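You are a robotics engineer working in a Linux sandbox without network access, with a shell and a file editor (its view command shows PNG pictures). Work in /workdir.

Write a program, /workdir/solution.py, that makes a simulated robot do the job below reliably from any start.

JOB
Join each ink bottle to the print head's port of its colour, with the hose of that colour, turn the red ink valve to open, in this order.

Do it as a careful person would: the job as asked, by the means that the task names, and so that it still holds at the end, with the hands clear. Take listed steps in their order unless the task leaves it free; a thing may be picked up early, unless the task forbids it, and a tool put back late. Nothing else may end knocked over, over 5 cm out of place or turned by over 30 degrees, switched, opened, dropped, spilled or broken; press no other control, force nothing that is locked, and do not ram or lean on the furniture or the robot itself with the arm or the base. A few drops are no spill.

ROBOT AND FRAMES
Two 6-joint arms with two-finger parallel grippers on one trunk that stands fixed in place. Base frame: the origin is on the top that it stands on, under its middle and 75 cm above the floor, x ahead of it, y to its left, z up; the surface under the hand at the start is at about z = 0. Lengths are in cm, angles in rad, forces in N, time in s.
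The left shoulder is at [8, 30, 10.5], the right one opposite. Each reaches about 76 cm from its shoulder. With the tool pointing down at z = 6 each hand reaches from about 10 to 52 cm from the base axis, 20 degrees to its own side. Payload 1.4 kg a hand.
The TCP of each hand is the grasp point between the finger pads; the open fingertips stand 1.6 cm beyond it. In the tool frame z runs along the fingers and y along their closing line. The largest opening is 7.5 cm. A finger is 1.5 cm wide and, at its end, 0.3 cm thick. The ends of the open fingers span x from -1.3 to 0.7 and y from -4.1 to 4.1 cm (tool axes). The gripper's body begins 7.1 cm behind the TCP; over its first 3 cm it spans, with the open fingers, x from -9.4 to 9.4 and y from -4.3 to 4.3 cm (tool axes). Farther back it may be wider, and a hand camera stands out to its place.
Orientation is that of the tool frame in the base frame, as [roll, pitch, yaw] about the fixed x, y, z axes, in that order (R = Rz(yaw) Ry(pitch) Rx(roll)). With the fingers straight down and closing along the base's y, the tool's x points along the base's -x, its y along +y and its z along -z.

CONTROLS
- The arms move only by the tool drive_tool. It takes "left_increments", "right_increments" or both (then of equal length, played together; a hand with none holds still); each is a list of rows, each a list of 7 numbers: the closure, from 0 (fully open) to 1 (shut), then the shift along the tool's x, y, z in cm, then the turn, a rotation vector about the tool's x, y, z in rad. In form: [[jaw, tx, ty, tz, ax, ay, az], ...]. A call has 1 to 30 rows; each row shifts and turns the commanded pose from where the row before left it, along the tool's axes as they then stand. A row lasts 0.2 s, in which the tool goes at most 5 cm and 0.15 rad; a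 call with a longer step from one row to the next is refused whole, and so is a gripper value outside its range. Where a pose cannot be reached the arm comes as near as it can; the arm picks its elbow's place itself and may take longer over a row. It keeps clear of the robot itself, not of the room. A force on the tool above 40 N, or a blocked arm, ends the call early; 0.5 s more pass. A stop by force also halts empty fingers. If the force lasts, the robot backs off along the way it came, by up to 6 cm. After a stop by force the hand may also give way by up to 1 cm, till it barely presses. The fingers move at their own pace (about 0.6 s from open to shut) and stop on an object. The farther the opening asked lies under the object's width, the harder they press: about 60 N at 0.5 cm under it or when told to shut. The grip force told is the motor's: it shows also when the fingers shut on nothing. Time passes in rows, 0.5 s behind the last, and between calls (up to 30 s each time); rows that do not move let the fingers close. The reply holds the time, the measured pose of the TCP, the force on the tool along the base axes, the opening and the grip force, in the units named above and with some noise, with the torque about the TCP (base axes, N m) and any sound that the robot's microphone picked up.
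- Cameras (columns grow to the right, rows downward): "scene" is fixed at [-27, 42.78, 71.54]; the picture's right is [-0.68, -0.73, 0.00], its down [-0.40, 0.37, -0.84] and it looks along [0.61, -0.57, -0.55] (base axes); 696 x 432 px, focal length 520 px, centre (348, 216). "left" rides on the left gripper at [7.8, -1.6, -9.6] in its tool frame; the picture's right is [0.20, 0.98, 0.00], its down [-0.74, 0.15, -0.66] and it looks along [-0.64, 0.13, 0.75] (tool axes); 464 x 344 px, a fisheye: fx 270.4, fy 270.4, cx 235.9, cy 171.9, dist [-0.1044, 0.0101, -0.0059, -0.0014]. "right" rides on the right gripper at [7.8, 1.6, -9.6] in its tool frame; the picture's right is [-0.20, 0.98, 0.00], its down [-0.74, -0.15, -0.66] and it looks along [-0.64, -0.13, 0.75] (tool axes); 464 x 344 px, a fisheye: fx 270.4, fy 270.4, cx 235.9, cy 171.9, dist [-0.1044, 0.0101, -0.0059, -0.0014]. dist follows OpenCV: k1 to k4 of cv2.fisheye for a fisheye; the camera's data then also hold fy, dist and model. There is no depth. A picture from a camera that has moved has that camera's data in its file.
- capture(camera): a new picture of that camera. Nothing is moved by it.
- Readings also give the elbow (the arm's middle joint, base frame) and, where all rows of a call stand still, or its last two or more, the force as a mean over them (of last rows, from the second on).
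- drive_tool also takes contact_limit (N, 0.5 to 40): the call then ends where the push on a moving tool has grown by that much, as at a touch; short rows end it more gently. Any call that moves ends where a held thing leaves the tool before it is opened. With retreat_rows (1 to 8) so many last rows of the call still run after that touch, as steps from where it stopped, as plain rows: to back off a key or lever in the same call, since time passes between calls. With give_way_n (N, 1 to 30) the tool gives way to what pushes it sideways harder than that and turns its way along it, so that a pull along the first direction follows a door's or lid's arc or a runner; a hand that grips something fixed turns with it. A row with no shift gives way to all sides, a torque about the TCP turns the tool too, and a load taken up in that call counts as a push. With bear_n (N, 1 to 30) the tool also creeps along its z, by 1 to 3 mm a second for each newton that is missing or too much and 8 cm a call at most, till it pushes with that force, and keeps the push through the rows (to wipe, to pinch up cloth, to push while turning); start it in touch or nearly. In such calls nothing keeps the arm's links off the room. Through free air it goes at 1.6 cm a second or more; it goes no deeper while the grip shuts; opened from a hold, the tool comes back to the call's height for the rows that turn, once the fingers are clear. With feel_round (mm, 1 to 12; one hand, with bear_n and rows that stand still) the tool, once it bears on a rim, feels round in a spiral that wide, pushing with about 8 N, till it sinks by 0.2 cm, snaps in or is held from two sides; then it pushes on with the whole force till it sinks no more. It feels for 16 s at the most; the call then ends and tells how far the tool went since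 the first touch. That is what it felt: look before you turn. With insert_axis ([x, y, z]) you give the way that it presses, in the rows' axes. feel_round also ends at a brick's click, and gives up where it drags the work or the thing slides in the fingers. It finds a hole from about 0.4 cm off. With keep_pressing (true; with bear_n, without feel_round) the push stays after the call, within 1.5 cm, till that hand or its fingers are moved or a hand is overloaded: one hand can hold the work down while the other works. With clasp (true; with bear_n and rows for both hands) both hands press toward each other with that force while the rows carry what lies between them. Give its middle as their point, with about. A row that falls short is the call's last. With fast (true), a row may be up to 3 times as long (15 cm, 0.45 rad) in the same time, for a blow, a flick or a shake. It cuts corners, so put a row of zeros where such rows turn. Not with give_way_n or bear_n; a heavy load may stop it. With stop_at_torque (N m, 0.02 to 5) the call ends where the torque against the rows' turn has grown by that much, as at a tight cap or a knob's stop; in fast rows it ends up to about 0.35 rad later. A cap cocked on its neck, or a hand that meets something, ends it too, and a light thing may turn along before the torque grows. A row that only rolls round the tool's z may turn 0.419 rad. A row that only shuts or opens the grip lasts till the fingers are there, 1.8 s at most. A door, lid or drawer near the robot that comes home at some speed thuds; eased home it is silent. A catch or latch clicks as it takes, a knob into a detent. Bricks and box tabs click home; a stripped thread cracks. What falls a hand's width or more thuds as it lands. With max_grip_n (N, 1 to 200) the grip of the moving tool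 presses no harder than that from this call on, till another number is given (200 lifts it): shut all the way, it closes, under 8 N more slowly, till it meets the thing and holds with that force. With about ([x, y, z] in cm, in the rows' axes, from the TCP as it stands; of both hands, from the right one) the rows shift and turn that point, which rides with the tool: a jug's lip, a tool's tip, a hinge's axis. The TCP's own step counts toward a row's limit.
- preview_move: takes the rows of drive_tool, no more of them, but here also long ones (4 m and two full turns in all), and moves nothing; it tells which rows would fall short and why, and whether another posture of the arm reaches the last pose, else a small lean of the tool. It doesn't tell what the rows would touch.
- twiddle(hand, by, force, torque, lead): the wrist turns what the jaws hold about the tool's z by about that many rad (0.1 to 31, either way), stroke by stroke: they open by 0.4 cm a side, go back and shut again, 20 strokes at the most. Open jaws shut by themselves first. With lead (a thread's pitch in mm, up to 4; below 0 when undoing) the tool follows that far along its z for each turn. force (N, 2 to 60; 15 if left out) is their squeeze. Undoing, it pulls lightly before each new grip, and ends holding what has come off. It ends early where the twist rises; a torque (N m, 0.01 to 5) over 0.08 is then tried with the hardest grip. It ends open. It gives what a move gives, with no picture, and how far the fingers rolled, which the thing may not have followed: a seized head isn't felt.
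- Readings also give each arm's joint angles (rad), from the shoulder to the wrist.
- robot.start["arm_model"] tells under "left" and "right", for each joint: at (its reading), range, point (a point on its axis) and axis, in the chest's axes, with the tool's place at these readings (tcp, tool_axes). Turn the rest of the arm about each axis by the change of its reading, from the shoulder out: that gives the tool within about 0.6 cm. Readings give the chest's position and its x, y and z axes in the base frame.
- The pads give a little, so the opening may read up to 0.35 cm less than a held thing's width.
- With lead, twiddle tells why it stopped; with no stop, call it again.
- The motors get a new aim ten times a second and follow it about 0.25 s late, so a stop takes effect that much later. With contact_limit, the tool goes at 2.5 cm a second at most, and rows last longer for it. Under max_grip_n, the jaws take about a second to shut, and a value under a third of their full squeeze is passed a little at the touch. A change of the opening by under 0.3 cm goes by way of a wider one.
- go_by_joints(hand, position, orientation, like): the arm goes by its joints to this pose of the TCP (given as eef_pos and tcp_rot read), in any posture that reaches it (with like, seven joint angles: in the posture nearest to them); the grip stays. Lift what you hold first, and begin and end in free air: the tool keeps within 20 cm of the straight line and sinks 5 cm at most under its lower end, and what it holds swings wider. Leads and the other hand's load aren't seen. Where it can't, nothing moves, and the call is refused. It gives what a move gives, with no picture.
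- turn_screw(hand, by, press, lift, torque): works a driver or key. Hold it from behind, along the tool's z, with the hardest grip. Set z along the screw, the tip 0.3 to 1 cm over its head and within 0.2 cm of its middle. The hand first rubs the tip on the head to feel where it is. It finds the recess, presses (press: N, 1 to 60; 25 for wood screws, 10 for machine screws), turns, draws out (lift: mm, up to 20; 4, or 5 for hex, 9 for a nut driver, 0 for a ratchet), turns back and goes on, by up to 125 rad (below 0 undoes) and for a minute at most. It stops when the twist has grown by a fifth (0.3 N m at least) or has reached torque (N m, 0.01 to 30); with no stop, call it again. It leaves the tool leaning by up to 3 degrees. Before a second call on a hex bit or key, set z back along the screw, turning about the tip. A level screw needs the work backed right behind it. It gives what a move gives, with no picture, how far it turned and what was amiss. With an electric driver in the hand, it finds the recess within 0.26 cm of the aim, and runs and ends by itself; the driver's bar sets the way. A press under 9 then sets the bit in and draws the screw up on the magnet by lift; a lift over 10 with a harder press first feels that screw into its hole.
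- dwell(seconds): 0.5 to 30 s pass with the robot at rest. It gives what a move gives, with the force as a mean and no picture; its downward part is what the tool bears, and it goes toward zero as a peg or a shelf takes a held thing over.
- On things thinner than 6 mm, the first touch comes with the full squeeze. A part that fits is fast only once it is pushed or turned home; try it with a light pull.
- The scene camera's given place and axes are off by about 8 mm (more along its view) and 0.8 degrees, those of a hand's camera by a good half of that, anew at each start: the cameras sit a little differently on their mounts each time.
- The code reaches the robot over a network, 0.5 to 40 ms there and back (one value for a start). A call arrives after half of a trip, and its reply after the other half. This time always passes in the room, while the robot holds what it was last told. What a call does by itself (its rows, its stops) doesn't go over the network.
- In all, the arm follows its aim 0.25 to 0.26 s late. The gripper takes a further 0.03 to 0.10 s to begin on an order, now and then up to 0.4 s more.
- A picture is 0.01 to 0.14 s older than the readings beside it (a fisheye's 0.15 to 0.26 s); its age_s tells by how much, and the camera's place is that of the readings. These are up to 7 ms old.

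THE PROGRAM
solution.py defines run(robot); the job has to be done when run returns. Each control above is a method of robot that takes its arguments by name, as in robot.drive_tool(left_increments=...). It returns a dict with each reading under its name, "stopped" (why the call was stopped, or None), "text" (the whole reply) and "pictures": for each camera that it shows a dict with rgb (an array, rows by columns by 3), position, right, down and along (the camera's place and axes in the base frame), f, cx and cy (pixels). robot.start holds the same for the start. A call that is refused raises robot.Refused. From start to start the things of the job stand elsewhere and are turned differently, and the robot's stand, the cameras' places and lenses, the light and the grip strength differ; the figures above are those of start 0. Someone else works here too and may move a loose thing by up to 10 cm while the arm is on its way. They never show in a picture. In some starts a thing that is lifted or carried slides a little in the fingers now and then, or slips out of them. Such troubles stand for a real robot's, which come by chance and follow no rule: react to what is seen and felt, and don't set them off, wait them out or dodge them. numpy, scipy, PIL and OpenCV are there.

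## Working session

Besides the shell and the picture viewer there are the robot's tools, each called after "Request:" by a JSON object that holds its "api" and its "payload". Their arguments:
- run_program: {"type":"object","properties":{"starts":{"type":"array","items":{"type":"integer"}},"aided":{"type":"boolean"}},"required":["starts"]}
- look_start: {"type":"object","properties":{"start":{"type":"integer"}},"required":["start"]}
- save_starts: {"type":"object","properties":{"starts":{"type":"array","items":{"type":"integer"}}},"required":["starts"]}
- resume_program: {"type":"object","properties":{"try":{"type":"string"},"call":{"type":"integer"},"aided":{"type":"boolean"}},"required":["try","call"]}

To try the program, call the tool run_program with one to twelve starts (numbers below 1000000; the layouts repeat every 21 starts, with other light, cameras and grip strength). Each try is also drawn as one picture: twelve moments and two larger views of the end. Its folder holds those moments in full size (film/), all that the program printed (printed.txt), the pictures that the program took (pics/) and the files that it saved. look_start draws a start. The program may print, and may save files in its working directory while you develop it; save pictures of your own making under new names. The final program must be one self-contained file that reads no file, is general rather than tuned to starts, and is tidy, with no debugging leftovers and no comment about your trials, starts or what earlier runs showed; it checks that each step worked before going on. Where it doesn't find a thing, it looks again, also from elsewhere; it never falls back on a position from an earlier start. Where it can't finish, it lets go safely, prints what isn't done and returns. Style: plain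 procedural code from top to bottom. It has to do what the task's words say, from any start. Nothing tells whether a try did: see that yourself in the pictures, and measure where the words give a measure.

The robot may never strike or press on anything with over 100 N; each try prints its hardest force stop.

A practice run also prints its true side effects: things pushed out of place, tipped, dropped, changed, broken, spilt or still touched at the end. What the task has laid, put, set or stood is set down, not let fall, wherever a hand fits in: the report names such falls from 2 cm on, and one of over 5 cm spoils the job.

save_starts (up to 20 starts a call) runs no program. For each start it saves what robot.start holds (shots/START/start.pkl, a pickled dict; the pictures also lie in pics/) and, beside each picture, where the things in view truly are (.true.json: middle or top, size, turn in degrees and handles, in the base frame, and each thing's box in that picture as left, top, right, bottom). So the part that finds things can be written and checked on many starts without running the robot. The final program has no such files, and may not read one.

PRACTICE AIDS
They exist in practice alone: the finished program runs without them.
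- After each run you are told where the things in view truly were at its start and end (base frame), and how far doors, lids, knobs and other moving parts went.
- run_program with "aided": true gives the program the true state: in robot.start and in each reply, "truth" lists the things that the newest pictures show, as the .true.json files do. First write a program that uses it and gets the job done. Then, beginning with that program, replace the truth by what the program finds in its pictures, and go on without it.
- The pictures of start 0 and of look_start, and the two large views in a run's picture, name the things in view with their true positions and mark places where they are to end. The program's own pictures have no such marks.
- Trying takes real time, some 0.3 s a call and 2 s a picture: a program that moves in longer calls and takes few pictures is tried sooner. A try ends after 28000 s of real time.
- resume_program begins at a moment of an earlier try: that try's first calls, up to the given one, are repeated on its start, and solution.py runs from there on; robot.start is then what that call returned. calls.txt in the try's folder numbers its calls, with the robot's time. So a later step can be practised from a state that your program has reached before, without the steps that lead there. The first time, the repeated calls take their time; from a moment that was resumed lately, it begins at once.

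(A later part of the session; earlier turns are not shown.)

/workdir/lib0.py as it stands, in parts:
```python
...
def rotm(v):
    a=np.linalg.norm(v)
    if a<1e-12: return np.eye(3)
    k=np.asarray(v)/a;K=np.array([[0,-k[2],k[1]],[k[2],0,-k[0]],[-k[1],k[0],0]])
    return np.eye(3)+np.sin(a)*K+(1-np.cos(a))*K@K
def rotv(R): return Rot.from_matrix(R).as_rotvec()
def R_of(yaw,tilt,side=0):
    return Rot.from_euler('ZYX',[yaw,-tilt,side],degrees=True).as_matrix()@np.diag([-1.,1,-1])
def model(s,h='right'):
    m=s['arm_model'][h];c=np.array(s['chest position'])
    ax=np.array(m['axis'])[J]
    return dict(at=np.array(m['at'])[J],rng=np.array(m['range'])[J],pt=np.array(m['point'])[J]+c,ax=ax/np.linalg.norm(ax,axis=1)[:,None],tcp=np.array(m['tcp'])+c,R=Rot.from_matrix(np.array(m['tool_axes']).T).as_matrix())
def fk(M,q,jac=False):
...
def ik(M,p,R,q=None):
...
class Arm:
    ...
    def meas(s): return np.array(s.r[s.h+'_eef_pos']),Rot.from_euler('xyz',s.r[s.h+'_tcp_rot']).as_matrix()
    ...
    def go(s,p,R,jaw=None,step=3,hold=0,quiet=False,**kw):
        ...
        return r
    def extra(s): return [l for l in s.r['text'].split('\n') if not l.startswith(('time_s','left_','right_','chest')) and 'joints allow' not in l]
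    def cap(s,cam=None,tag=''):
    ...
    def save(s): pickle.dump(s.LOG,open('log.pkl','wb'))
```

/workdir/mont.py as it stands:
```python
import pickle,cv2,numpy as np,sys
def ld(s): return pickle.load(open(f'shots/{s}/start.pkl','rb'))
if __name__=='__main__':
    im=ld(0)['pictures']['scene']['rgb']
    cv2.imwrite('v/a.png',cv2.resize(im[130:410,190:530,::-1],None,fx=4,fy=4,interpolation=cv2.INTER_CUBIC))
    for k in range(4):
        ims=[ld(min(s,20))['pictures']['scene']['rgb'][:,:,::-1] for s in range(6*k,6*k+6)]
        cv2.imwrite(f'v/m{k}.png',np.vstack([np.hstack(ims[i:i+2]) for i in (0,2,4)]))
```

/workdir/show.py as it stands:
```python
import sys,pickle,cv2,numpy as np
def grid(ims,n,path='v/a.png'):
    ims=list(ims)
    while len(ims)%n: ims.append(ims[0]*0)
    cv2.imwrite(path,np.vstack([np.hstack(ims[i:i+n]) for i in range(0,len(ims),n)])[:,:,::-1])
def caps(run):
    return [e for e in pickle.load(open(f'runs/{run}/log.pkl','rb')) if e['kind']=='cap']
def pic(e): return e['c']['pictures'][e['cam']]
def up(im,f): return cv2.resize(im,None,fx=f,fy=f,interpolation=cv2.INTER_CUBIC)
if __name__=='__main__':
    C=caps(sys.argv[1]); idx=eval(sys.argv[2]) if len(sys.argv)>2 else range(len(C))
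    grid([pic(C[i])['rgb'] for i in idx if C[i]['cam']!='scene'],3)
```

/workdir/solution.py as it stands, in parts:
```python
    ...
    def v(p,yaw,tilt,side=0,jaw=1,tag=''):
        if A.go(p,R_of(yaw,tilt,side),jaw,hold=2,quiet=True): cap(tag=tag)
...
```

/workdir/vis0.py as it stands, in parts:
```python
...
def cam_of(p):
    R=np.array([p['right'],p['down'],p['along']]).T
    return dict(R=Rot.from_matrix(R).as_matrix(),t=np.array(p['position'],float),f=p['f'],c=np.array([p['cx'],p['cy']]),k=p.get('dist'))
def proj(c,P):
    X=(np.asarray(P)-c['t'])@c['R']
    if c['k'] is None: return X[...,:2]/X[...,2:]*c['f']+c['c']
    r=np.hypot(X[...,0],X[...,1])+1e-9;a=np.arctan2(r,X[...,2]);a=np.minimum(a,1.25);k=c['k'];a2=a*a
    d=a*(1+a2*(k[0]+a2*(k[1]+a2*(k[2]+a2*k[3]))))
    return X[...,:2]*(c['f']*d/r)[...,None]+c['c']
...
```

View /workdir/v/a.png

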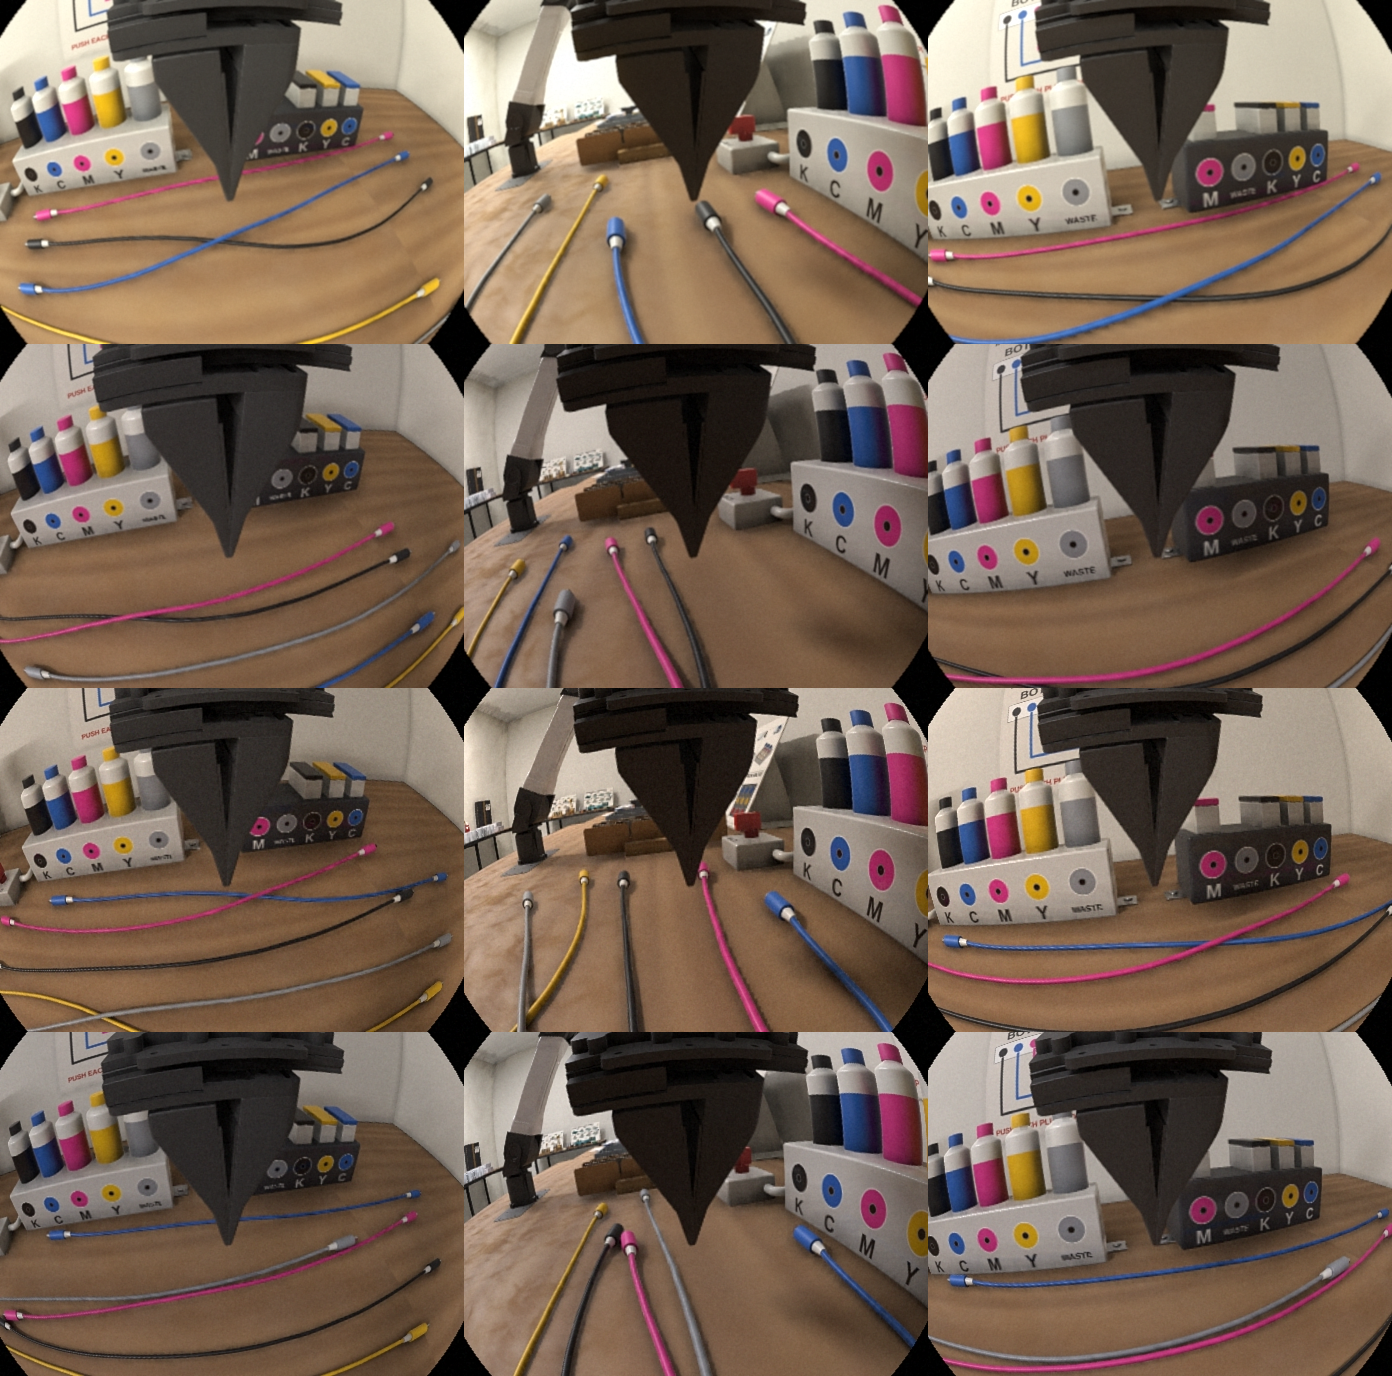

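```bash
cd /workdir; cat > ring0.py <<'E'
from show import *;from vis0 import *
from scipy.optimize import least_squares
from scipy.ndimage import map_coordinates as mc
RACK=np.array([[45.2,.6-4.8*i,3.6] for i in range(5)]);HEAD=np.array([[45.2,-31.5-3.8*i,3.6] for i in range(5)])
PORTS=np.vstack([RACK,HEAD])
ANG=np.arange(32)*np.pi/16
DIR=np.stack([ANG*0,np.cos(ANG),np.sin(ANG)],-1)
def at(im,uv): return mc(im,[uv[...,1],uv[...,0]],order=1,mode='nearest')
def find_rings(p):
    c=cam_of(p);g=np.log(cv2.GaussianBlur(p['rgb'].min(2).astype(np.float32),(0,0),.6)+15)
    out={}
    for b in (0,5):
        sh=np.stack(np.meshgrid(np.arange(-1.8,1.81,.1),np.arange(-1.8,1.81,.1)),-1).reshape(-1,2);sh=np.c_[sh[:,0]*0,sh]
        for i in range(b,b+5):
            P=PORTS[i]+sh[:,None]
            e=at(g,proj(c,P+DIR*1.39))-at(g,proj(c,P+DIR*1.1))
            hole=at(g,proj(c,P+DIR*.6)).mean(1)-at(g,proj(c,P))[:,0]
            sc=np.clip(e,-.1,.25).mean(1)+.2*np.clip(hole,0,.3)
            k=sc.argmax();P0=PORTS[i]+sh[k]
            uv=proj(c,P0+DIR*1.5)
            if sc[k]<.17 or uv.min()<2 or uv[:,0].max()>461 or uv[:,1].max()>341 or np.linalg.norm(uv-c['c'],axis=1).max()>245: continue
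            rs=np.arange(.9,1.65,.01)
            pr=at(g,proj(c,P0+DIR[:,None]*rs[:,None]));pr=np.exp(pr);d=cv2.GaussianBlur(pr[:,10:]-pr[:,:-10],(21,1),4);r=rs[5+d.argmax(1)]
            B=np.c_[ANG*0+1,np.cos(ANG),np.sin(ANG),np.cos(2*ANG),np.sin(2*ANG)]
            s=least_squares(lambda x:B@x-r,[1.3,0,0,0,0],loss='cauchy',f_scale=.03)
            if (np.abs(s.fun)<.06).sum()<27 or np.abs(s.x[3:]).max()>.12: continue
            out[i]=(proj(c,P0+[0,s.x[1],s.x[2]]),proj(c,P0+DIR*r[:,None]),s.x[0],sh[k][1:]+s.x[1:3])
    return out
def find_plugs(p,truth):
    c=cam_of(p);im=cv2.GaussianBlur(p['rgb'].astype(np.float32),(0,0),.5)+8;out=[]
    u=np.log(im[...,0]/im[...,1]);v=np.log(im[...,2]/im[...,1]);u-=np.median(u[:120,100:360]);v-=np.median(v[:120,100:360])
    F=dict(pin=(u+v)/1.3,blu=(v-u)/1.6,yel=-v/.9)
    for t in truth:
        if 'plug' not in t['name'] or t['name'][:3] not in F: continue
        P=np.array(t['centre']);P[2]=.65;a=np.radians(t['yaw']+90);a=np.array([np.cos(a),np.sin(a),0]);a*=np.sign(a[1]*(P[1]+20));P=P+.15*a
        d=P-c['t'];D=np.linalg.norm(d);d/=D;s=np.cross(a,d);s/=np.linalg.norm(s);w=np.cross(d,s)
        if D>32: continue
        g=np.arange(-4,4,.04);G=P+g[:,None,None]*s+g[None,:,None]*w
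        uv=proj(c,G);f=at(F[t['name'][:3]],uv)
        m=cv2.morphologyEx((f>.55).astype(np.uint8),cv2.MORPH_OPEN,np.ones((21,9),np.uint8))
        n,l,st,ce=cv2.connectedComponentsWithStats(m)
        if n!=2: continue
        ca=abs(a@d);area=2.7*1.3*np.sqrt(1-ca*ca)+1.33*ca
        if not .8<st[1,4]*.0016/area<1.25: continue
        q=proj(c,P+(-4+.04*ce[1][1])*s+(-4+.04*ce[1][0])*w)
        if np.linalg.norm(q-c['c'])<225 and 15<q[0]<450 and q[1]>15: out.append((P,q))
    return out
if __name__=='__main__':
    D={}
    for run in sys.argv[1:]:
        C=caps(run);tr={}
        for e in C:
            for t in e['c']['truth']: tr[t['name'],t['centre'][1]>-20]=t
        D[run]=[]
        for n,e in enumerate(C):
            p=pic(e);R=find_rings(p);Pl=find_plugs(p,tr.values())
            D[run].append(dict(r=e['r'],c=cam_of(p),rings=R,plugs=Pl))
            if run==sys.argv[1]: print(n,len(Pl),' '.join('%d:%.2f(%.2f %.2f)'%(i,v[2],*v[3]) for i,v in R.items()))
    pickle.dump(D,open('cal.pkl','wb'))
E
python3 ring0.py 006_start1 006_start0 006_start4 006_start6
```

```text
0 1 5:1.21(1.62 -0.28) 7:1.25(1.26 -0.07)
1 1 9:1.25(1.21 0.25)
2 0 8:1.19(1.55 0.38) 9:1.19(1.62 0.40)
3 1 4:1.30(1.55 -0.19) 5:1.22(1.09 0.05) 7:1.23(0.83 0.19)
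4 0 1:1.31(2.02 -0.15) 2:1.31(1.72 -0.05) 3:1.29(1.49 0.03) 4:1.30(1.25 0.10) 7:1.19(0.86 0.44) 8:1.10(0.84 0.51) 9:1.13(0.86 0.58)
5 1 0:1.32(1.78 0.08) 1:1.30(1.51 0.11) 4:1.28(1.01 0.23) 5:1.12(0.99 0.34) 7:1.15(0.97 0.40)
6 0 1:1.30(0.86 0.63) 2:1.30(0.68 0.66) 3:1.29(0.54 0.69) 4:1.30(0.41 0.71)
7 0 0:1.33(1.12 0.63) 1:1.33(0.80 0.65) 2:1.32(0.58 0.66)
8 0 0:1.31(0.68 0.81) 1:1.29(0.50 0.80) 2:1.29(0.37 0.80)
9 0 0:1.34(1.31 0.17) 2:1.30(0.90 0.18) 3:1.29(0.76 0.19) 4:1.28(0.62 0.19)
10 0 0:1.35(0.97 0.41) 2:1.33(0.45 0.40) 3:1.31(0.28 0.40) 4:1.31(0.11 0.39)
11 0 0:1.36(1.39 0.41) 1:1.36(1.06 0.42) 4:1.33(0.32 0.45) 5:1.19(-0.02 0.48)
12 0 1:1.36(1.59 0.30) 2:1.36(1.25 0.34) 3:1.36(0.96 0.38) 5:1.25(0.22 0.52) 7:1.25(-0.01 0.56) 8:1.15(-0.08 0.60) 9:1.19(-0.15 0.64)
13 0 0:1.38(1.69 0.31) 1:1.37(1.31 0.34) 4:1.34(0.50 0.41) 5:1.19(0.19 0.47)
14 0 1:1.33(1.71 0.06) 2:1.32(1.42 0.11) 3:1.32(1.16 0.17) 4:1.33(0.92 0.22) 5:1.25(0.51 0.39) 7:1.25(0.28 0.48) 8:1.17(0.20 0.53) 9:1.19(0.16 0.56)
15 0 3:1.35(1.76 0.05) 4:1.36(1.39 0.13) 7:1.31(0.31 0.49) 8:1.25(0.20 0.55) 9:1.26(0.06 0.62)
16 0 5:1.33(0.94 0.24) 6:1.31(0.70 0.33) 9:1.29(0.16 0.58)
17 1 5:1.31(1.48 -0.07) 6:1.31(1.17 0.03) 7:1.34(0.91 0.14) 8:1.31(0.67 0.24)
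18 0 5:1.33(1.24 0.17) 6:1.31(0.99 0.27) 9:1.29(0.44 0.55)
19 0 1:1.33(1.95 0.06) 2:1.34(1.64 0.13) 3:1.32(1.38 0.20) 4:1.33(1.12 0.25) 5:1.25(0.73 0.44) 7:1.24(0.55 0.53) 8:1.15(0.48 0.59) 9:1.18(0.46 0.64)
20 0 1:1.34(1.71 0.01) 2:1.33(1.40 0.10) 3:1.32(1.13 0.18) 4:1.33(0.88 0.26) 5:1.25(0.48 0.49) 7:1.25(0.29 0.61) 8:1.18(0.25 0.68) 9:1.20(0.21 0.74)
21 0 1:1.33(1.97 -0.00) 2:1.34(1.65 0.07) 3:1.33(1.38 0.15) 4:1.33(1.12 0.21) 5:1.25(0.71 0.40) 7:1.24(0.51 0.50) 8:1.16(0.47 0.55) 9:1.18(0.41 0.61)
22 0 2:1.34(1.74 -0.01) 3:1.34(1.46 0.04) 4:1.33(1.20 0.07) 7:1.23(0.53 0.25) 8:1.16(0.45 0.29) 9:1.17(0.39 0.32)
23 0 1:1.33(1.68 0.08) 2:1.33(1.41 0.14) 3:1.32(1.17 0.20) 4:1.33(0.92 0.26) 5:1.25(0.54 0.41) 7:1.25(0.35 0.49) 8:1.17(0.27 0.53) 9:1.18(0.20 0.58)
24 0 1:1.35(1.93 0.08) 2:1.33(1.59 0.13) 3:1.33(1.31 0.19) 4:1.33(1.03 0.23) 7:1.23(0.45 0.44) 8:1.15(0.41 0.48) 9:1.17(0.37 0.52)
25 0 1:1.34(1.99 0.03) 2:1.33(1.67 0.11) 3:1.32(1.39 0.17) 4:1.33(1.12 0.24) 5:1.25(0.73 0.44) 7:1.24(0.56 0.56) 8:1.16(0.49 0.60) 9:1.19(0.47 0.66)
26 0 1:1.31(1.66 -0.32) 2:1.30(1.39 -0.23) 3:1.27(1.20 -0.15) 4:1.29(0.98 -0.06) 5:1.16(0.74 0.16) 7:1.18(0.61 0.29) 8:1.10(0.61 0.37)
27 0 1:1.34(2.04 -0.06) 2:1.34(1.70 0.01) 3:1.33(1.41 0.10) 4:1.33(1.14 0.15) 5:1.24(0.72 0.35) 7:1.25(0.52 0.46) 8:1.16(0.46 0.52) 9:1.20(0.44 0.58)
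28 0 1:1.33(2.07 0.16) 2:1.35(1.75 0.22) 3:1.34(1.45 0.28) 4:1.33(1.17 0.35) 7:1.25(0.51 0.60) 8:1.17(0.46 0.65) 9:1.18(0.41 0.69)
29 0 1:1.35(2.01 0.10) 2:1.33(1.67 0.17) 3:1.33(1.41 0.24) 4:1.33(1.15 0.29) 5:1.24(0.75 0.48) 7:1.24(0.58 0.58) 8:1.16(0.53 0.63) 9:1.17(0.49 0.68)
```

```bash
cd /workdir; cat > ba.py <<'E'
from ring0 import *
import mont
D=pickle.load(open('cal.pkl','rb'))
def grav(M,q):
    p,R,Jm,P=fk(M,q,True);A=Jm[3:].T
    pts=[(1,1.2,(P[1]+P[2])/2),(2,1.0,(P[2]+P[3])/2),(3,.45,P[4]),(4,.4,P[5]),(5,.7,p-R[:,2]*8)]
    return np.array([sum(m*9.81*A[i]@np.cross(c-P[i],[0,0,-1])/100 for k,m,c in pts if k>=i) for i in range(6)])
def prep(run):
    M=model(mont.ld(int(run.split('start')[1])%21));out=[];qp=None
    for d in D[run]:
        r=d['r'];p=np.array(r['right_eef_pos']);R=Rot.from_euler('xyz',r['right_tcp_rot']).as_matrix()
        q=np.array(r['right_joint angles'])[J];pf,Rf,Jm,P=fk(M,q,True)
        dq=q-(q if qp is None else qp);qp=q
        out.append(dict(d,q=q,p=p,R=R,J=Jm,g=grav(M,q),dq=dq,fe=pf-p))
    return out
def camera(d,x,feat):
    e=d['J']@(x[:6]+feat(d,x[12:]))
    c=dict(d['c']);dR=rotm(e[3:])
    c['t']=d['p']+e[:3]+dR@(c['t']-d['p']+d['R']@x[6:9]);c['R']=dR@c['R']@rotm(x[9:12]);return c
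def ports(G): return np.array([[G[0],G[1]-G[2]*(i-2),G[3]] for i in range(5)]+[[G[4],G[5]-G[6]*(i-2),G[7]] for i in range(5)])
def res(data,x,G,feat):
    o=[];Pt=ports(G)
    for d in data:
        c=camera(d,x,feat)
        P=[Pt[i] for i in d['rings']]+[a for a,b in d['plugs']]
        if P: o.append((proj(c,np.array(P))-np.array([v[0] for v in d['rings'].values()]+[b for a,b in d['plugs']])).ravel())
    return np.concatenate(o)
G0=np.array([45.2,-9,4.8,3.6,45.2,-39,3.8,3.6])
if __name__=='__main__':
  for run in D:
    data=prep(run);print(run,'fk err',np.abs([d['fe'] for d in data]).max(0),'plugs',sum(len(d['plugs']) for d in data))
    for name,n,feat in [('off',0,lambda d,y:0),('sag',6,lambda d,y:y*d['g']*[1,.3,.3,1,1,1]),('sag+play',12,lambda d,y:y[:6]*d['g']*[1,.3,.3,1,1,1]+y[6:]*np.tanh(d['g']/.1)),('+dir',18,lambda d,y:y[:6]*d['g']*[1,.3,.3,1,1,1]+y[6:12]*np.tanh(d['g']/.1)+y[12:]*np.tanh(d['dq']/.02))]:
        sg=np.r_[[.03]*6,[.4]*3,[.01]*3,[.02]*n,[.5,.5,.1,.3]*2]
        s=least_squares(lambda z:np.r_[res(data,z*sg[:] if 0 else (z*sg)[:-8],G0+(z*sg)[-8:],feat),z*.7],sg*0,loss='soft_l1')
        x=s.x*sg;r=s.fun[:-len(sg)]
        print('  ',name,'med %.2f 90%% %.2f'%(np.median(np.abs(r)),np.percentile(np.abs(r),90)),'q',np.degrees(x[:6]),'m',x[6:9],np.degrees(x[9:12]),'G',G0+x[-8:],'\n        ',np.degrees(x[12:-8]))
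E
python3 ba.py
```

```text
006_start1 fk err [0.05 0.08 0.06] plugs 5
   off med 0.46 90% 1.08 q [ 0.08  0.23 -0.49  1.24 -0.14  1.07] m [-0.54 -0.09  0.45] [-0.69 -0.05  0.14] G [ 44.71  -8.33   4.81   4.2   44.79 -38.42   3.81   4.17] 
         []
   sag med 0.37 90% 1.00 q [-0.08 -0.41 -0.7   1.38 -0.15  1.05] m [-0.65 -0.03  0.41] [-0.46 -0.09  0.08] G [ 44.61  -8.46   4.8    4.31  44.6  -38.44   3.8    4.31] 
         [ 0.    0.19  0.19  0.15 -0.3   1.34]
   sag+play med 0.38 90% 1.03 q [-0.08 -0.24 -0.54  0.73 -0.15  1.05] m [-0.66 -0.03  0.4 ] [-0.48 -0.09  0.08] G [ 44.61  -8.45   4.8    4.3   44.62 -38.44   3.8    4.3 ] 
         [ 0.    0.18  0.24  0.08 -0.51  0.12  0.   -0.11 -0.24  0.67  0.04  0.27]
   +dir med 0.16 90% 0.49 q [-0.04  0.22 -0.25  1.   -0.15  0.9 ] m [-0.59 -0.09  0.42] [-0.44 -0.02  0.19] G [ 44.78  -8.32   4.82   4.13  44.83 -38.42   3.81   4.13] 
         [ 0.    0.06 -0.2   0.32 -0.22  0.03  0.    0.1  -0.11  0.15  0.09  0.12 -0.18 -0.04 -0.02 -0.01 -0.05 -0.06]
006_start0 fk err [0.06 0.05 0.06] plugs 6
   off med 0.49 90% 1.22 q [-0.34  0.35  0.03  1.6   0.53  0.47] m [0.22 0.18 0.13] [-0.64 -0.02  0.01] G [ 44.66  -8.67   4.83   4.03  44.43 -38.86   3.83   4.01] 
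         []
   sag med 0.42 90% 1.17 q [-0.51  0.6  -1.47  1.94  0.48  0.49] m [0.32 0.25 0.28] [-0.59 -0.05 -0.09] G [ 44.88  -8.63   4.84   3.97  44.62 -38.96   3.85   3.98] 
         [-0.    0.04  0.43  0.33 -0.35  2.32]
   sag+play med 0.42 90% 1.16 q [-0.55  0.52 -1.06  2.02  0.47  0.46] m [0.31 0.26 0.26] [-0.63 -0.04 -0.07] G [ 44.92  -8.63   4.85   3.96  44.67 -38.98   3.86   3.96] 
         [ 0.    0.02  0.43  0.32 -0.92  0.15 -0.    0.23 -0.45 -0.08  0.12  0.47]
   +dir med 0.26 90% 0.75 q [-0.58  0.76 -0.74  2.15  0.47  0.26] m [0.3  0.16 0.18] [-0.54  0.06  0.06] G [ 44.98  -8.63   4.85   3.94  44.76 -39.02   3.86   3.93] 
         [ 0.   -0.04  0.08  0.41 -0.59  0.05 -0.    0.33 -0.32 -0.34  0.11  0.29 -0.2  -0.03 -0.01 -0.03 -0.09 -0.07]
006_start4 fk err [0.05 0.05 0.08] plugs 3
   off med 0.44 90% 1.07 q [ 0.09  0.48 -0.1   0.48 -0.17 -1.61] m [ 0.67  0.06 -0.16] [-0.66 -0.01 -0.14] G [ 44.93  -8.46   4.81   3.86  45.03 -38.53   3.8    3.8 ] 
         []
   sag med 0.31 90% 1.04 q [ 0.04 -0.5   0.03  0.52 -0.15 -1.62] m [ 0.49  0.08 -0.28] [-0.32 -0.06 -0.23] G [ 44.67  -8.59   4.79   4.    44.7  -38.48   3.78   3.98] 
         [-0.    0.3   0.17  0.09 -0.5   1.85]
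   sag+play med 0.32 90% 1.03 q [ 0.01 -0.29  0.02  0.24 -0.16 -1.64] m [ 0.47  0.1  -0.29] [-0.34 -0.06 -0.22] G [ 44.7   -8.58   4.79   3.99  44.74 -38.48   3.78   3.98] 
         [ 0.    0.28  0.16  0.09 -1.13  0.17 -0.   -0.13  0.01  0.28  0.13  0.34]
   +dir med 0.15 90% 0.51 q [-0.    0.15  0.15  0.45 -0.16 -1.73] m [ 0.53  0.05 -0.34] [-0.31  0.01 -0.16] G [ 44.86  -8.5    4.81   3.91  44.9  -38.51   3.79   3.9 ] 
         [-0.    0.15 -0.13  0.21 -0.98  0.06 -0.    0.07  0.07 -0.13  0.15  0.24 -0.19 -0.02 -0.01 -0.   -0.07 -0.08]
006_start6 fk err [0.06 0.06 0.04] plugs 3
   off med 0.53 90% 1.39 q [ 0.52  0.47 -0.22  2.24  1.61  1.22] m [-0.29  0.05 -0.57] [0.   0.   0.08] G [ 44.18  -8.34   4.81   4.18  44.37 -38.5    3.82   4.1 ] 
         []
   sag med 0.46 90% 1.29 q [ 0.34  0.38 -0.97  2.45  1.55  1.22] m [-0.27  0.1  -0.51] [ 0.08 -0.07 -0.01] G [ 44.26  -8.41   4.81   4.21  44.4  -38.58   3.83   4.15] 
         [-0.    0.09  0.21  0.25 -0.5   1.75]
   sag+play med 0.44 90% 1.26 q [ 0.28  0.37 -0.69  1.9   1.55  1.19] m [-0.29  0.12 -0.53] [ 0.07 -0.07  0.01] G [ 44.31  -8.41   4.82   4.18  44.45 -38.62   3.83   4.12] 
         [ 0.    0.06  0.2   0.24 -1.41  0.14 -0.    0.16 -0.3   0.55  0.19  0.34]
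   +dir med 0.23 90% 0.79 q [ 0.14  0.65 -0.33  2.09  1.53  1.01] m [-0.28  0.08 -0.64] [ 0.2  -0.02  0.1 ] G [ 44.42  -8.42   4.83   4.14  44.53 -38.71   3.84   4.09] 
         [-0.    0.01 -0.22  0.39 -1.01  0.06 -0.    0.28 -0.15  0.21  0.17  0.19 -0.17 -0.04  0.   -0.01 -0.05 -0.04]
```

```bash
cd /workdir; cat >> lib0.py <<'E'
def play(A,poses,**kw):
    rows=[];p,R=A.p,A.R
    for pn,Rn in poses:
        rows.append([A.jaw,*(R.T@(pn-p)),*rotv(R.T@Rn)]);p,R=pn,Rn
    A.r=r=A.robot.drive_tool(**{A.h+'_increments':np.array(rows).tolist()},**kw);A.p,A.R=p,R
    if r['stopped']: A.p,A.R=A.meas()
    return r
def settle(A,amp=np.radians([.7,1.2,1.2,1.2,.9,.9]),n=8):
    q,_=ik(A.M,A.p,A.R,A.q())
    play(A,[fk(A.M,q+amp*(1-i/n)*(-1)**i) for i in range(n)]+[(A.p,A.R)])
    pm,Rm=A.meas();print('settle err',pm-A.p,'dq',np.degrees(A.q()-q),A.r['right_ft_force'])
E
cat > solution.py <<'E'
import sys; sys.path.insert(0,'/workdir')
from lib0 import *
def run(robot):
    A=Arm(robot);go=A.go
    def cap():
        t=[t for t in A.cap()['truth'] if t['name']=='black hose plug' and t['centre'][1]>-20][0]
        print('   plug',t['centre'],t['tilt'],A.meas()[0]);return np.array(t['centre'])
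    go([27,-22,13],R_of(20,10),.6)
    R=R_of(92,35)
    tip=np.array([34.7,-1.0,0.0])
    at=lambda z: tip+[0,0,z]-R@[-.3,0,1.6]
    go(at(6),R,.6,hold=1);settle(A)
    go(at(2),R,.6,hold=1);settle(A)
    go(at(-.5),R,hold=1);cap()
    go(A.p,R,1);cap()
    go(at(5),R,hold=1);settle(A);cap()
    R=R_of(0,35)
    go([38,1,5],R,hold=1);settle(A);c=cap()
    for i in range(3):
        go(A.p+[42,1.1,4.0]-c,R);settle(A);c=cap()
    for i in range(9):
        go(A.p+[.4,0,0],R,hold=2);c=cap()
    A.save()
E
```

```text
(no output)
```

Request:
{"api": "run_program", "payload": {"starts": [0], "aided": true}}

```text
start 0: the program ran to its end; ended at 43 s after 42 calls; force stops 1, the hardest at 40 N; side effects: ink black hose rack is still touched; picture: runs/007_start0/film.png
truly, at the start (base frame, cm): yellow ink hose middle [22.1, -16.4, 0.3]; yellow hose plug middle [25.5, 11.1, 0.6], turned 173.0 degrees; yellow hose plug middle [19.0, -43.9, 0.6], turned -6.0 degrees; grey ink hose middle [15.9, -20.2, 0.3]; grey hose plug middle [18.9, 7.3, 0.6], turned 173.0 degrees; grey hose plug middle [13.0, -47.8, 0.6], turned -5.0 degrees; blue ink hose middle [34.1, -28.9, 0.4]; blue hose plug middle [28.3, -1.9, 0.6], turned 4.0 degrees; blue hose plug middle [40.1, -55.9, 0.6], turned -173.0 degrees; black ink hose middle [32.4, -28.9, 0.3]; black hose plug middle [34.9, -1.7, 0.6], turned 2.0 degrees; black hose plug middle [32.9, -56.0, 0.6], turned -167.0 degrees; pink ink hose middle [42.8, -29.4, 0.3]; pink hose plug middle [39.9, -1.9, 0.6], turned -174.0 degrees; pink hose plug middle [46.0, -56.9, 0.6], turned 9.0 degrees; red ink valve middle [42.7, 10.5, 4.6], turned to 0.0 degrees (shut 0.0, open 90.0)
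truly, at the end (base frame, cm): yellow ink hose middle [22.1, -16.4, 0.3]; yellow hose plug middle [25.5, 11.1, 0.6], turned 173.0 degrees; grey ink hose middle [15.9, -20.2, 0.3]; grey hose plug middle [18.9, 7.3, 0.6], turned 173.0 degrees; grey hose plug middle [13.0, -47.8, 0.6], turned -5.0 degrees; blue ink hose middle [34.3, -28.8, 0.4]; blue hose plug middle [28.1, -1.9, 0.7], turned 8.0 degrees; black ink hose middle [33.0, -20.5, 1.1]; black hose plug middle [43.1, 1.0, 4.1], turned -106.0 degrees; pink ink hose middle [42.8, -29.4, 0.3]; pink hose plug middle [39.9, -1.9, 0.6], turned -174.0 degrees; red ink valve middle [42.7, 10.5, 4.6], turned to 0.0 degrees (shut 0.0, open 90.0); long divider middle [32.0, 30.9, 2.8], turned 0.0 degrees; short divider middle [32.0, 27.3, 2.8], turned 0.0 degrees; short divider middle [32.0, 34.5, 2.8], turned 0.0 degrees; long divider middle [32.0, 23.7, 2.8], turned 0.0 degrees
truly, parts that move: red ink valve turns from 0 (shut) to 90 (open) degrees: 0 at the start, 0 to 0 on the way, 0 at the end
.13 0.11 0.32 0.18 0.12] [-0.8, -0.2, -1.1] 1.13  ['stops so far: 1, the hardest at 40 N']
settle err [-0.15  0.01 -0.18] dq [ 0.09  0.25 -0.06  0.26 -0.05 -0.11] [1.8, 1.5, 0.5]
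   plug [42.1, 1.2, 4.0] 91 [41.05  1.71  5.62]
go [41.1  1.6  5.8] err [-0.07  0.09 -0.26] [-0.41  0.28  0.15] dq [ 0.08  0.56 -0.38  0.31 -0.05 -0.12] [1.0, 1.8, 0.2] 1.13  ['stops so far: 1, the hardest at 40 N']
settle err [-0.11  0.01 -0.5 ] dq [ 0.08  0.56  0.14 -0.09  0.06 -0.18] [-0.3, 0.1, -1.1]
   plug [42.0, 1.1, 3.7] 91 [40.99  1.61  5.3 ]
go [41.5  1.6  5.8] err [-0.44 -0.05 -0.48] [-0.59  0.28  0.31] dq [ 0.41 -0.01  0.88 -0.21  0.23 -0.02] [-0.9, -0.8, -1.3] 1.13  ['stops so far: 1, the hardest at 40 N']
   plug [42.0, 1.1, 3.8] 91 [41.06  1.55  5.32]
go [41.9  1.6  5.8] err [-0.24  0.03  0.11] [-0.07 -0.41  0.15] dq [ 0.39 -0.59  0.67 -0.35  0.28 -0.04] [-2.5, -2.7, -0.4] 1.13  ['stops so far: 1, the hardest at 40 N']
   plug [42.7, 1.1, 4.4] 91 [41.66  1.63  5.91]
go [42.3  1.6  5.8] err [-0.54  0.    0.05] [-0.36  0.1   0.36] dq [ 0.54 -0.67  0.88  0.08  0.16  0.05] [-3.6, -2.4, -0.3] 1.13  ['stops so far: 1, the hardest at 40 N']
   plug [42.7, 1.1, 4.3] 91 [41.76  1.6   5.85]
go [42.7  1.6  5.8] err [-0.84 -0.07 -0.24] [-0.65  1.02  0.57] dq [ 0.52 -0.47  0.89  0.71 -0.25  0.14] [-3.7, -0.8, -0.7] 1.13  ['stops so far: 1, the hardest at 40 N']
   plug [42.8, 1.1, 4.0] 90 [41.86  1.53  5.56]
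go [43.1  1.6  5.8] err [-1.16 -0.13 -0.22] [-0.76  1.47  0.79] dq [ 0.72 -0.57  0.91  1.45 -0.49  0.16] [-4.2, -2.4, -0.3] 1.13  ['stops so far: 1, the hardest at 40 N']
   plug [42.9, 1.1, 4.0] 89 [41.94  1.47  5.58]
go [43.5  1.6  5.8] err [-1.46 -0.13 -0.2 ] [-0.96  2.04  0.95] dq [ 0.85 -0.85  1.07  1.95 -0.73  0.23] [-5.6, -3.0, 0.5] 1.13  ['stops so far: 1, the hardest at 40 N']
   plug [42.9, 1.0, 4.1] 89 [42.04  1.47  5.6 ]
go [43.9  1.6  5.8] err [-1.79 -0.17 -0.19] [-1.12  2.49  1.21] dq [ 1.04 -1.08  1.19  2.54 -0.97  0.3 ] [-4.7, -1.1, 0.6] 1.13  ['stops so far: 1, the hardest at 40 N']
   plug [43.0, 1.0, 4.1] 88 [42.11  1.43  5.61]
go [44.3  1.6  5.8] err [-2.14 -0.18 -0.15] [-1.38  3.06  1.51] dq [ 1.17 -1.09  1.05  3.35 -1.15  0.24] [-6.9, -3.6, 1.3] 1.13  ['stops so far: 1, the hardest at 40 N']
   plug [43.0, 1.0, 4.1] 87 [42.16  1.42  5.65]
go [44.7  1.6  5.8] err [-2.43 -0.18 -0.14] [-1.61  3.68  1.79] dq [ 1.35 -1.23  0.99  4.08 -1.45  0.18] [-7.4, -2.5, 0.1] 1.13  ['stops so far: 1, the hardest at 40 N']
   plug [43.1, 1.0, 4.1] 87 [42.27  1.42  5.66]
```

```bash
cd /workdir; head -24 $(ls -d runs/*|tail -1)/printed.txt
```

```text
go [ 27. -22.  13.] err [-0.41 -0.22 -0.12] [0.4  0.66 0.02] dq [-0.58 -0.47  0.61  0.37 -0.76 -0.39] [-0.6, -1.3, 0.1] 2.96  []
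go [34.74 -2.16  7.14] err [-0.24 -0.58 -0.08] [-0.69  0.2  -0.83] dq [-0.23 -0.84  1.01  0.26  0.6   0.47] [-2.1, -1.9, -0.9] 2.96  []
settle err [ 0.09 -0.03 -0.14] dq [ 0.    0.24 -0.08 -0.03  0.26  0.13] [0.7, 0.5, -0.1]
go [34.74 -2.16  3.14] err [0.27 0.05 0.6 ] [ 0.32 -0.72 -0.41] dq [-0.11 -0.56 -0.53  0.26  0.26  0.13] [-0.3, -0.7, 1.2] 2.96  []
settle err [-0.02 -0.05 -0.17] dq [ 0.    0.24  0.04 -0.14  0.09  0.13] [0.3, 0.4, -0.1]
go [34.74 -2.16  0.64] err [0.15 0.08 1.58] [ 0.55 -0.66 -0.26] dq [ 0.   -1.76 -1.24  2.04 -0.03  0.24] [-0.5, -0.8, 1.5] 2.96 stopped in row 2 (right hand): the force on the tool passed its limit at 40 N (the readings are from after the stop); the commanded pose is now the measured one ['stops so far: 1, the hardest at 40 N', 'stopped in row 2 (right hand): the force on the tool passed its limit at 40 N (the readings are from after the stop); the commanded pose is now the measured one']
   plug [34.9, -1.7, 0.6] 90 [34.89 -2.08  2.22]
go [34.89 -2.08  2.22] err [-0.15 -0.02 -0.01] [ 0.31 -0.39  0.05] dq [ 0.1  -0.6   0.91 -0.88 -0.01  0.11] [-3.6, -1.9, -0.5] 1.13  ['stops so far: 1, the hardest at 40 N']
   plug [34.9, -1.8, 0.7] 90 [34.74 -2.1   2.21]
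go [34.74 -2.16  6.14] err [-0.26 -0.2  -0.99] [-0.53  0.77  0.08] dq [ 0.    0.73  1.2  -0.88 -0.03 -0.04] [-0.9, -0.5, -1.5] 1.13  ['stops so far: 1, the hardest at 40 N']
settle err [-0.   -0.09 -0.37] dq [-0.11  0.39  0.17 -0.14 -0.03 -0.04] [1.6, 0.4, -0.3]
   plug [34.8, -1.9, 4.1] 89 [34.74 -2.25  5.77]
go [38.  1.  5.] err [-0.11 -0.23 -0.05] [0.07 0.28 0.37] dq [-0.28 -0.44  0.68 -0.26 -0.42 -0.49] [-2.1, -4.8, -1.0] 1.13  ['stops so far: 1, the hardest at 40 N']
settle err [-0.18 -0.12 -0.22] dq [0.07 0.13 0.05 0.31 0.15 0.03] [1.1, 0.0, 0.2]
   plug [39.0, 0.2, 3.2] 91 [37.82  0.88  4.78]
go [41.   1.9  5.8] err [-0.24 -0.01  0.03] [-0.07 -0.52 -0.14] dq [ 0.34 -0.51  0.86 -0.47  0.59  0.32] [-3.3, -3.5, -1.4] 1.13  ['stops so far: 1, the hardest at 40 N']
settle err [-0.21 -0.08 -0.25] dq [ 0.11  0.07  0.23  0.1   0.02 -0.14] [-2.0, -0.8, -0.4]
   plug [41.8, 1.3, 4.0] 91 [40.79  1.82  5.55]
go [41.2  1.7  5.8] err [-0.32  0.06 -0.25] [-0.5   0.33  0.26] dq [0.43 0.13 0.11 0.32 0.18 0.12] [-0.8, -0.2, -1.1] 1.13  ['stops so far: 1, the hardest at 40 N']
settle err [-0.15  0.01 -0.18] dq [ 0.09  0.25 -0.06  0.26 -0.05 -0.11] [1.8, 1.5, 0.5]
   plug [42.1, 1.2, 4.0] 91 [41.05  1.71  5.62]
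go [41.1  1.6  5.8] err [-0.07  0.09 -0.26] [-0.41  0.28  0.15] dq [ 0.08  0.56 -0.38  0.31 -0.05 -0.12] [1.0, 1.8, 0.2] 1.13  ['stops so far: 1, the hardest at 40 N']
settle err [-0.11  0.01 -0.5 ] dq [ 0.08  0.56  0.14 -0.09  0.06 -0.18] [-0.3, 0.1, -1.1]
   plug [42.0, 1.1, 3.7] 91 [40.99  1.61  5.3 ]
```

```bash
cd /workdir; sed -i "s/and 'joints allow' not in l\]/and 'joints allow' not in l and 'stop' not in l[:4]]/" lib0.py; cat > solution.py <<'E'
import sys; sys.path.insert(0,'/workdir')
from lib0 import *
def run(robot):
    A=Arm(robot);go=A.go
E
cat > solution.py <<'E'
import sys; sys.path.insert(0,'/workdir')
from lib0 import *
def run(robot):
    A=Arm(robot);go=A.go;A.jaw=1
    def cap():
        t=[t for t in A.cap()['truth'] if t['name']=='black hose plug' and t['centre'][1]>-20][0]
        print('   plug',t['centre'],t['tilt'],t['foot_top_z'],A.meas()[0]);return np.array(t['centre'])
    for i in range(7):
        go(A.p+[.7,0,0],A.R,hold=2);c=cap()
    go(A.p-[7,0,0],A.R,step=1,hold=2);c=cap()
    for i in range(6):
        go(A.p-[1,0,0],A.R,hold=2);c=cap()
    A.save()
E
```

```text
(no output)
```

Request:
{"api": "resume_program", "payload": {"try": "007_start0", "call": 41, "aided": true}}

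```text
start 0: the program ran to its end; ended at 60 s after 28 calls; force stops 1, the hardest at 40 N; side effects: ink black hose rack is still touched; picture: runs/008_start0/film.png
truly, at the start (base frame, cm): yellow ink hose middle [22.1, -16.4, 0.3]; yellow hose plug middle [25.5, 11.1, 0.6], turned 173.0 degrees; yellow hose plug middle [19.0, -43.9, 0.6], turned -6.0 degrees; grey ink hose middle [15.9, -20.2, 0.3]; grey hose plug middle [18.9, 7.3, 0.6], turned 173.0 degrees; grey hose plug middle [13.0, -47.8, 0.6], turned -5.0 degrees; blue ink hose middle [34.1, -28.9, 0.4]; blue hose plug middle [28.3, -1.9, 0.6], turned 4.0 degrees; blue hose plug middle [40.1, -55.9, 0.6], turned -173.0 degrees; black ink hose middle [32.4, -28.9, 0.3]; black hose plug middle [34.9, -1.7, 0.6], turned 2.0 degrees; black hose plug middle [32.9, -56.0, 0.6], turned -167.0 degrees; pink ink hose middle [42.8, -29.4, 0.3]; pink hose plug middle [39.9, -1.9, 0.6], turned -174.0 degrees; pink hose plug middle [46.0, -56.9, 0.6], turned 9.0 degrees; red ink valve middle [42.7, 10.5, 4.6], turned to 0.0 degrees (shut 0.0, open 90.0)
truly, at the end (base frame, cm): yellow ink hose middle [22.1, -16.4, 0.3]; yellow hose plug middle [25.5, 11.1, 0.6], turned 173.0 degrees; grey ink hose middle [15.9, -20.2, 0.3]; grey hose plug middle [18.9, 7.3, 0.6], turned 173.0 degrees; grey hose plug middle [13.0, -47.8, 0.6], turned -5.0 degrees; blue ink hose middle [34.1, -28.9, 0.4]; blue hose plug middle [28.0, -1.9, 0.7], turned 5.0 degrees; blue hose plug middle [40.0, -55.9, 0.7], turned -173.0 degrees; black ink hose middle [31.3, -20.1, 0.7]; black hose plug middle [38.0, 1.1, 3.1], turned -101.0 degrees; black hose plug middle [32.2, -47.5, 0.7], turned -178.0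 degrees; pink ink hose middle [42.8, -29.4, 0.3]; pink hose plug middle [39.9, -1.9, 0.6], turned -174.0 degrees; pink hose plug middle [46.0, -56.9, 0.6], turned 9.0 degrees; red ink valve middle [42.7, 10.5, 4.6], turned to 0.0 degrees (shut 0.0, open 90.0); long divider middle [32.0, 30.9, 2.8], turned 0.0 degrees
truly, parts that move: red ink valve turns from 0 (shut) to 90 (open) degrees: 0 at the start, 0 to 0 on the way, 0 at the end
.39  5.68] err [-1.19 -0.05  0.06] [-0.71  2.02  0.86] dq [ 0.54 -0.31 -0.17  2.57 -0.94  0.15] [-10.5, -2.9, 2.2] 1.13  []
   plug [43.2, 1.0, 4.2] 85 [3.2, 5.2] [42.47  1.34  5.74]
go [44.36  1.39  5.68] err [-1.89 -0.05  0.08] [-0.95  2.76  0.23] dq [ 1.14 -0.71  0.22  3.66 -0.7   1.43] [-17.8, -6.1, 2.2] 1.13  []
   plug [43.1, 1.0, 4.3] 84 [3.3, 5.3] [42.47  1.34  5.76]
go [45.06  1.39  5.68] err [-2.71 -0.05  0.16] [-1.33  3.72 -0.53] dq [ 1.68 -1.1   0.24  5.44 -0.81  2.81] [-21.4, -7.1, 1.3] 1.13  []
   plug [42.9, 1.0, 4.3] 83 [3.3, 5.4] [42.35  1.34  5.84]
go [45.76  1.39  5.68] err [-3.49 -0.09  0.26] [-1.57  4.81 -1.26] dq [ 2.26 -1.25  0.19  7.15 -0.86  4.18] [-25.1, -8.7, 1.6] 1.13  []
   plug [42.8, 1.0, 4.4] 81 [3.3, 5.5] [42.27  1.3   5.94]
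go [46.46  1.39  5.68] err [-4.36 -0.45  0.43] [-3.51  6.37  0.25] dq [ 2.59 -1.33 -0.54 10.   -0.92  3.01] [-24.3, -5.4, 3.7] 1.13  []
   plug [42.5, 0.6, 4.7] 78 [3.4, 5.9] [42.1   0.94  6.11]
go [47.16  1.39  5.68] err [-5.23 -0.65  0.58] [-4.39  7.78  0.66] dq [ 2.98 -1.71 -0.41 11.92 -1.2   3.04] [-27.1, -6.9, 3.4] 1.13  []
   plug [42.3, 0.4, 4.8] 77 [3.5, 6.1] [41.93  0.74  6.26]
go [40.16  1.39  5.68] err [1.95 0.21 0.03] [ 1.   -2.2  -0.91] dq [-1.27  1.46 -1.67 -2.35  0.55 -0.78] [1.1, 2.1, 3.1] 1.13  []
   plug [43.1, 1.0, 4.1] 87 [3.3, 5.0] [42.11  1.6   5.71]
go [39.16  1.39  5.68] err [ 2.75  0.37 -0.04] [ 1.64 -3.45 -1.34] dq [-1.74  2.03 -1.87 -4.02  1.21 -0.86] [2.5, 2.9, 2.1] 1.13  []
   plug [43.1, 1.1, 4.1] 89 [3.3, 4.8] [41.91  1.76  5.64]
go [38.16  1.39  5.68] err [ 3.66  0.46 -0.09] [ 2.18 -5.07 -2.38] dq [-2.08  2.49 -1.72 -6.01  2.33 -0.81] [4.5, 3.3, -0.4] 1.13  []
   plug [43.1, 1.1, 4.0] 90 [3.2, 4.7] [41.82  1.85  5.59]
go [37.16  1.39  5.68] err [ 3.03  0.45 -0.45] [ 1.31 -4.38 -1.9 ] dq [-1.64  2.49 -1.23 -5.45  2.35 -0.8 ] [0.9, 2.2, 0.1] 1.13  []
   plug [41.4, 1.1, 3.6] 90 [2.9, 4.4] [40.19  1.84  5.23]
go [36.16  1.39  5.68] err [ 2.88  0.33 -0.74] [ 0.97 -3.58 -1.79] dq [-1.82  2.68 -1.04 -5.13  1.96 -0.94] [2.7, 2.5, 0.1] 1.13  []
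   plug [40.2, 1.0, 3.3] 89 [2.5, 4.1] [39.04  1.72  4.94]
go [35.16  1.39  5.68] err [ 2.69  0.42 -0.85] [ 1.1  -3.18 -1.64] dq [-1.74  2.69 -0.87 -5.    1.69 -0.89] [1.5, 2.1, 0.6] 1.13  []
   plug [39.1, 1.1, 3.2] 88 [2.4, 4.0] [37.85  1.81  4.83]
go [34.16  1.39  5.68] err [ 2.59  0.48 -0.93] [ 1.19 -2.89 -1.46] dq [-1.8   2.78 -0.77 -5.05  1.41 -0.95] [1.3, 2.0, 0.3] 1.13  []
   plug [38.0, 1.1, 3.1] 88 [2.3, 3.9] [36.75  1.87  4.75]
```

```bash
cd /workdir; head -3 runs/008_start0/printed.txt; python3 - <<'E'
from lib0 import *
import mont
M=model(mont.ld(0))
X=[];T=[]
for run in ('007_start0','005_start0','006_start0','004_start0'):
    for e in pickle.load(open(f'runs/{run}/log.pkl','rb')):
        if e['kind']!='go' or e['r']['stopped']: continue
        r=e['r'];q=np.array(r['right_joint angles'])[J];p,R,Jm,_=fk(M,q,True)
        T.append(Jm.T@np.r_[np.array(r['right_ft_force'])/100,r['right_torque']]);X.append(q-e['q'])
X=np.array(X);T=np.array(T)
for i in range(6):
    c=np.polyfit(X[:,i],T[:,i],1);print(i,c,np.std(np.polyval(c,X[:,i])-T[:,i]).round(3),np.degrees(np.percentile(X[-50:,i],[5,25,50,75,95])))
for a,b in zip(X[10:20],T[10:20]): print(np.degrees(a),b)
print([k for k in r])
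E
```

```text
go [42.96  1.39  5.68] err [-0.56 -0.03  0.02] [-0.5   1.06  0.42] dq [ 0.26 -0.06 -0.36  1.49 -0.5  -0.01] [-9.3, -3.4, 1.7] 1.13  []
   plug [43.1, 1.0, 4.2] 86 [3.2, 5.1] [42.4   1.36  5.7 ]
go [43.66  1.39  5.68] err [-1.19 -0.05  0.06] [-0.71  2.02  0.86] dq [ 0.54 -0.31 -0.17  2.57 -0.94  0.15] [-10.5, -2.9, 2.2] 1.13  []
0 [43.52 -0.01] 0.274 [-0.29 -0.17 -0.06  0.27  0.51]
1 [12.18  0.11] 0.577 [-0.85 -0.63 -0.47 -0.04  0.77]
2 [60.1   0.14] 0.416 [-0.86 -0.1   0.52  0.68  1.07]
3 [6.14 0.31] 0.529 [-0.55 -0.3  -0.14  0.56  0.81]
4 [ 1.55 -0.  ] 0.134 [-0.49 -0.26  0.09  0.42  0.75]
5 [ 6.88 -0.04] 0.064 [-0.41 -0.34 -0.05  0.36  0.57]
[ 0.39 -0.59  0.67 -0.35  0.28 -0.04] [-0.17  0.31  1.09  0.82  0.06 -0.1 ]
[ 0.54 -0.67  0.88  0.08  0.16  0.05] [ 0.26  0.29  1.21  0.94 -0.06 -0.08]
[ 0.52 -0.47  0.89  0.71 -0.25  0.14] [ 0.87  0.45  1.06  0.75 -0.27 -0.04]
[ 0.72 -0.57  0.91  1.45 -0.49  0.16] [ 0.41  0.35  1.34  1.07 -0.1  -0.07]
[ 0.85 -0.85  1.07  1.95 -0.73  0.23] [ 0.67  0.03  1.45  1.33 -0.16 -0.12]
[ 1.04 -1.08  1.19  2.54 -0.97  0.3 ] [ 1.05 -0.1   0.89  0.88 -0.29 -0.02]
[ 1.17 -1.09  1.05  3.35 -1.15  0.24] [ 0.82 -0.28  1.54  1.59 -0.18 -0.12]
[ 1.35 -1.23  0.99  4.08 -1.45  0.18] [ 1.39  0.27  1.82  1.6  -0.43 -0.08]
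[-0.52 -0.41  0.5   0.37 -0.64 -0.28] [-0.02  0.07  0.66  0.6   0.02 -0.04]
[-0.4  -0.76  0.65 -0.33  0.4   0.52] [-0.1   0.29  1.04  0.83  0.04  0.13]
['stopped', 'text', 'time_s', 'left_eef_pos', 'left_tcp_rot', 'left_ft_force', 'left_torque', 'left_grip_width', 'left_finger_force', 'left_joint angles', 'left_elbow', 'right_eef_pos', 'right_tcp_rot', 'right_ft_force', 'right_torque', 'right_grip_width', 'right_finger_force', 'right_joint angles', 'right_elbow', "right joints allow a turn about the tool's z of", 'chest position', 'chest axes', 'truth', 'pictures']
```

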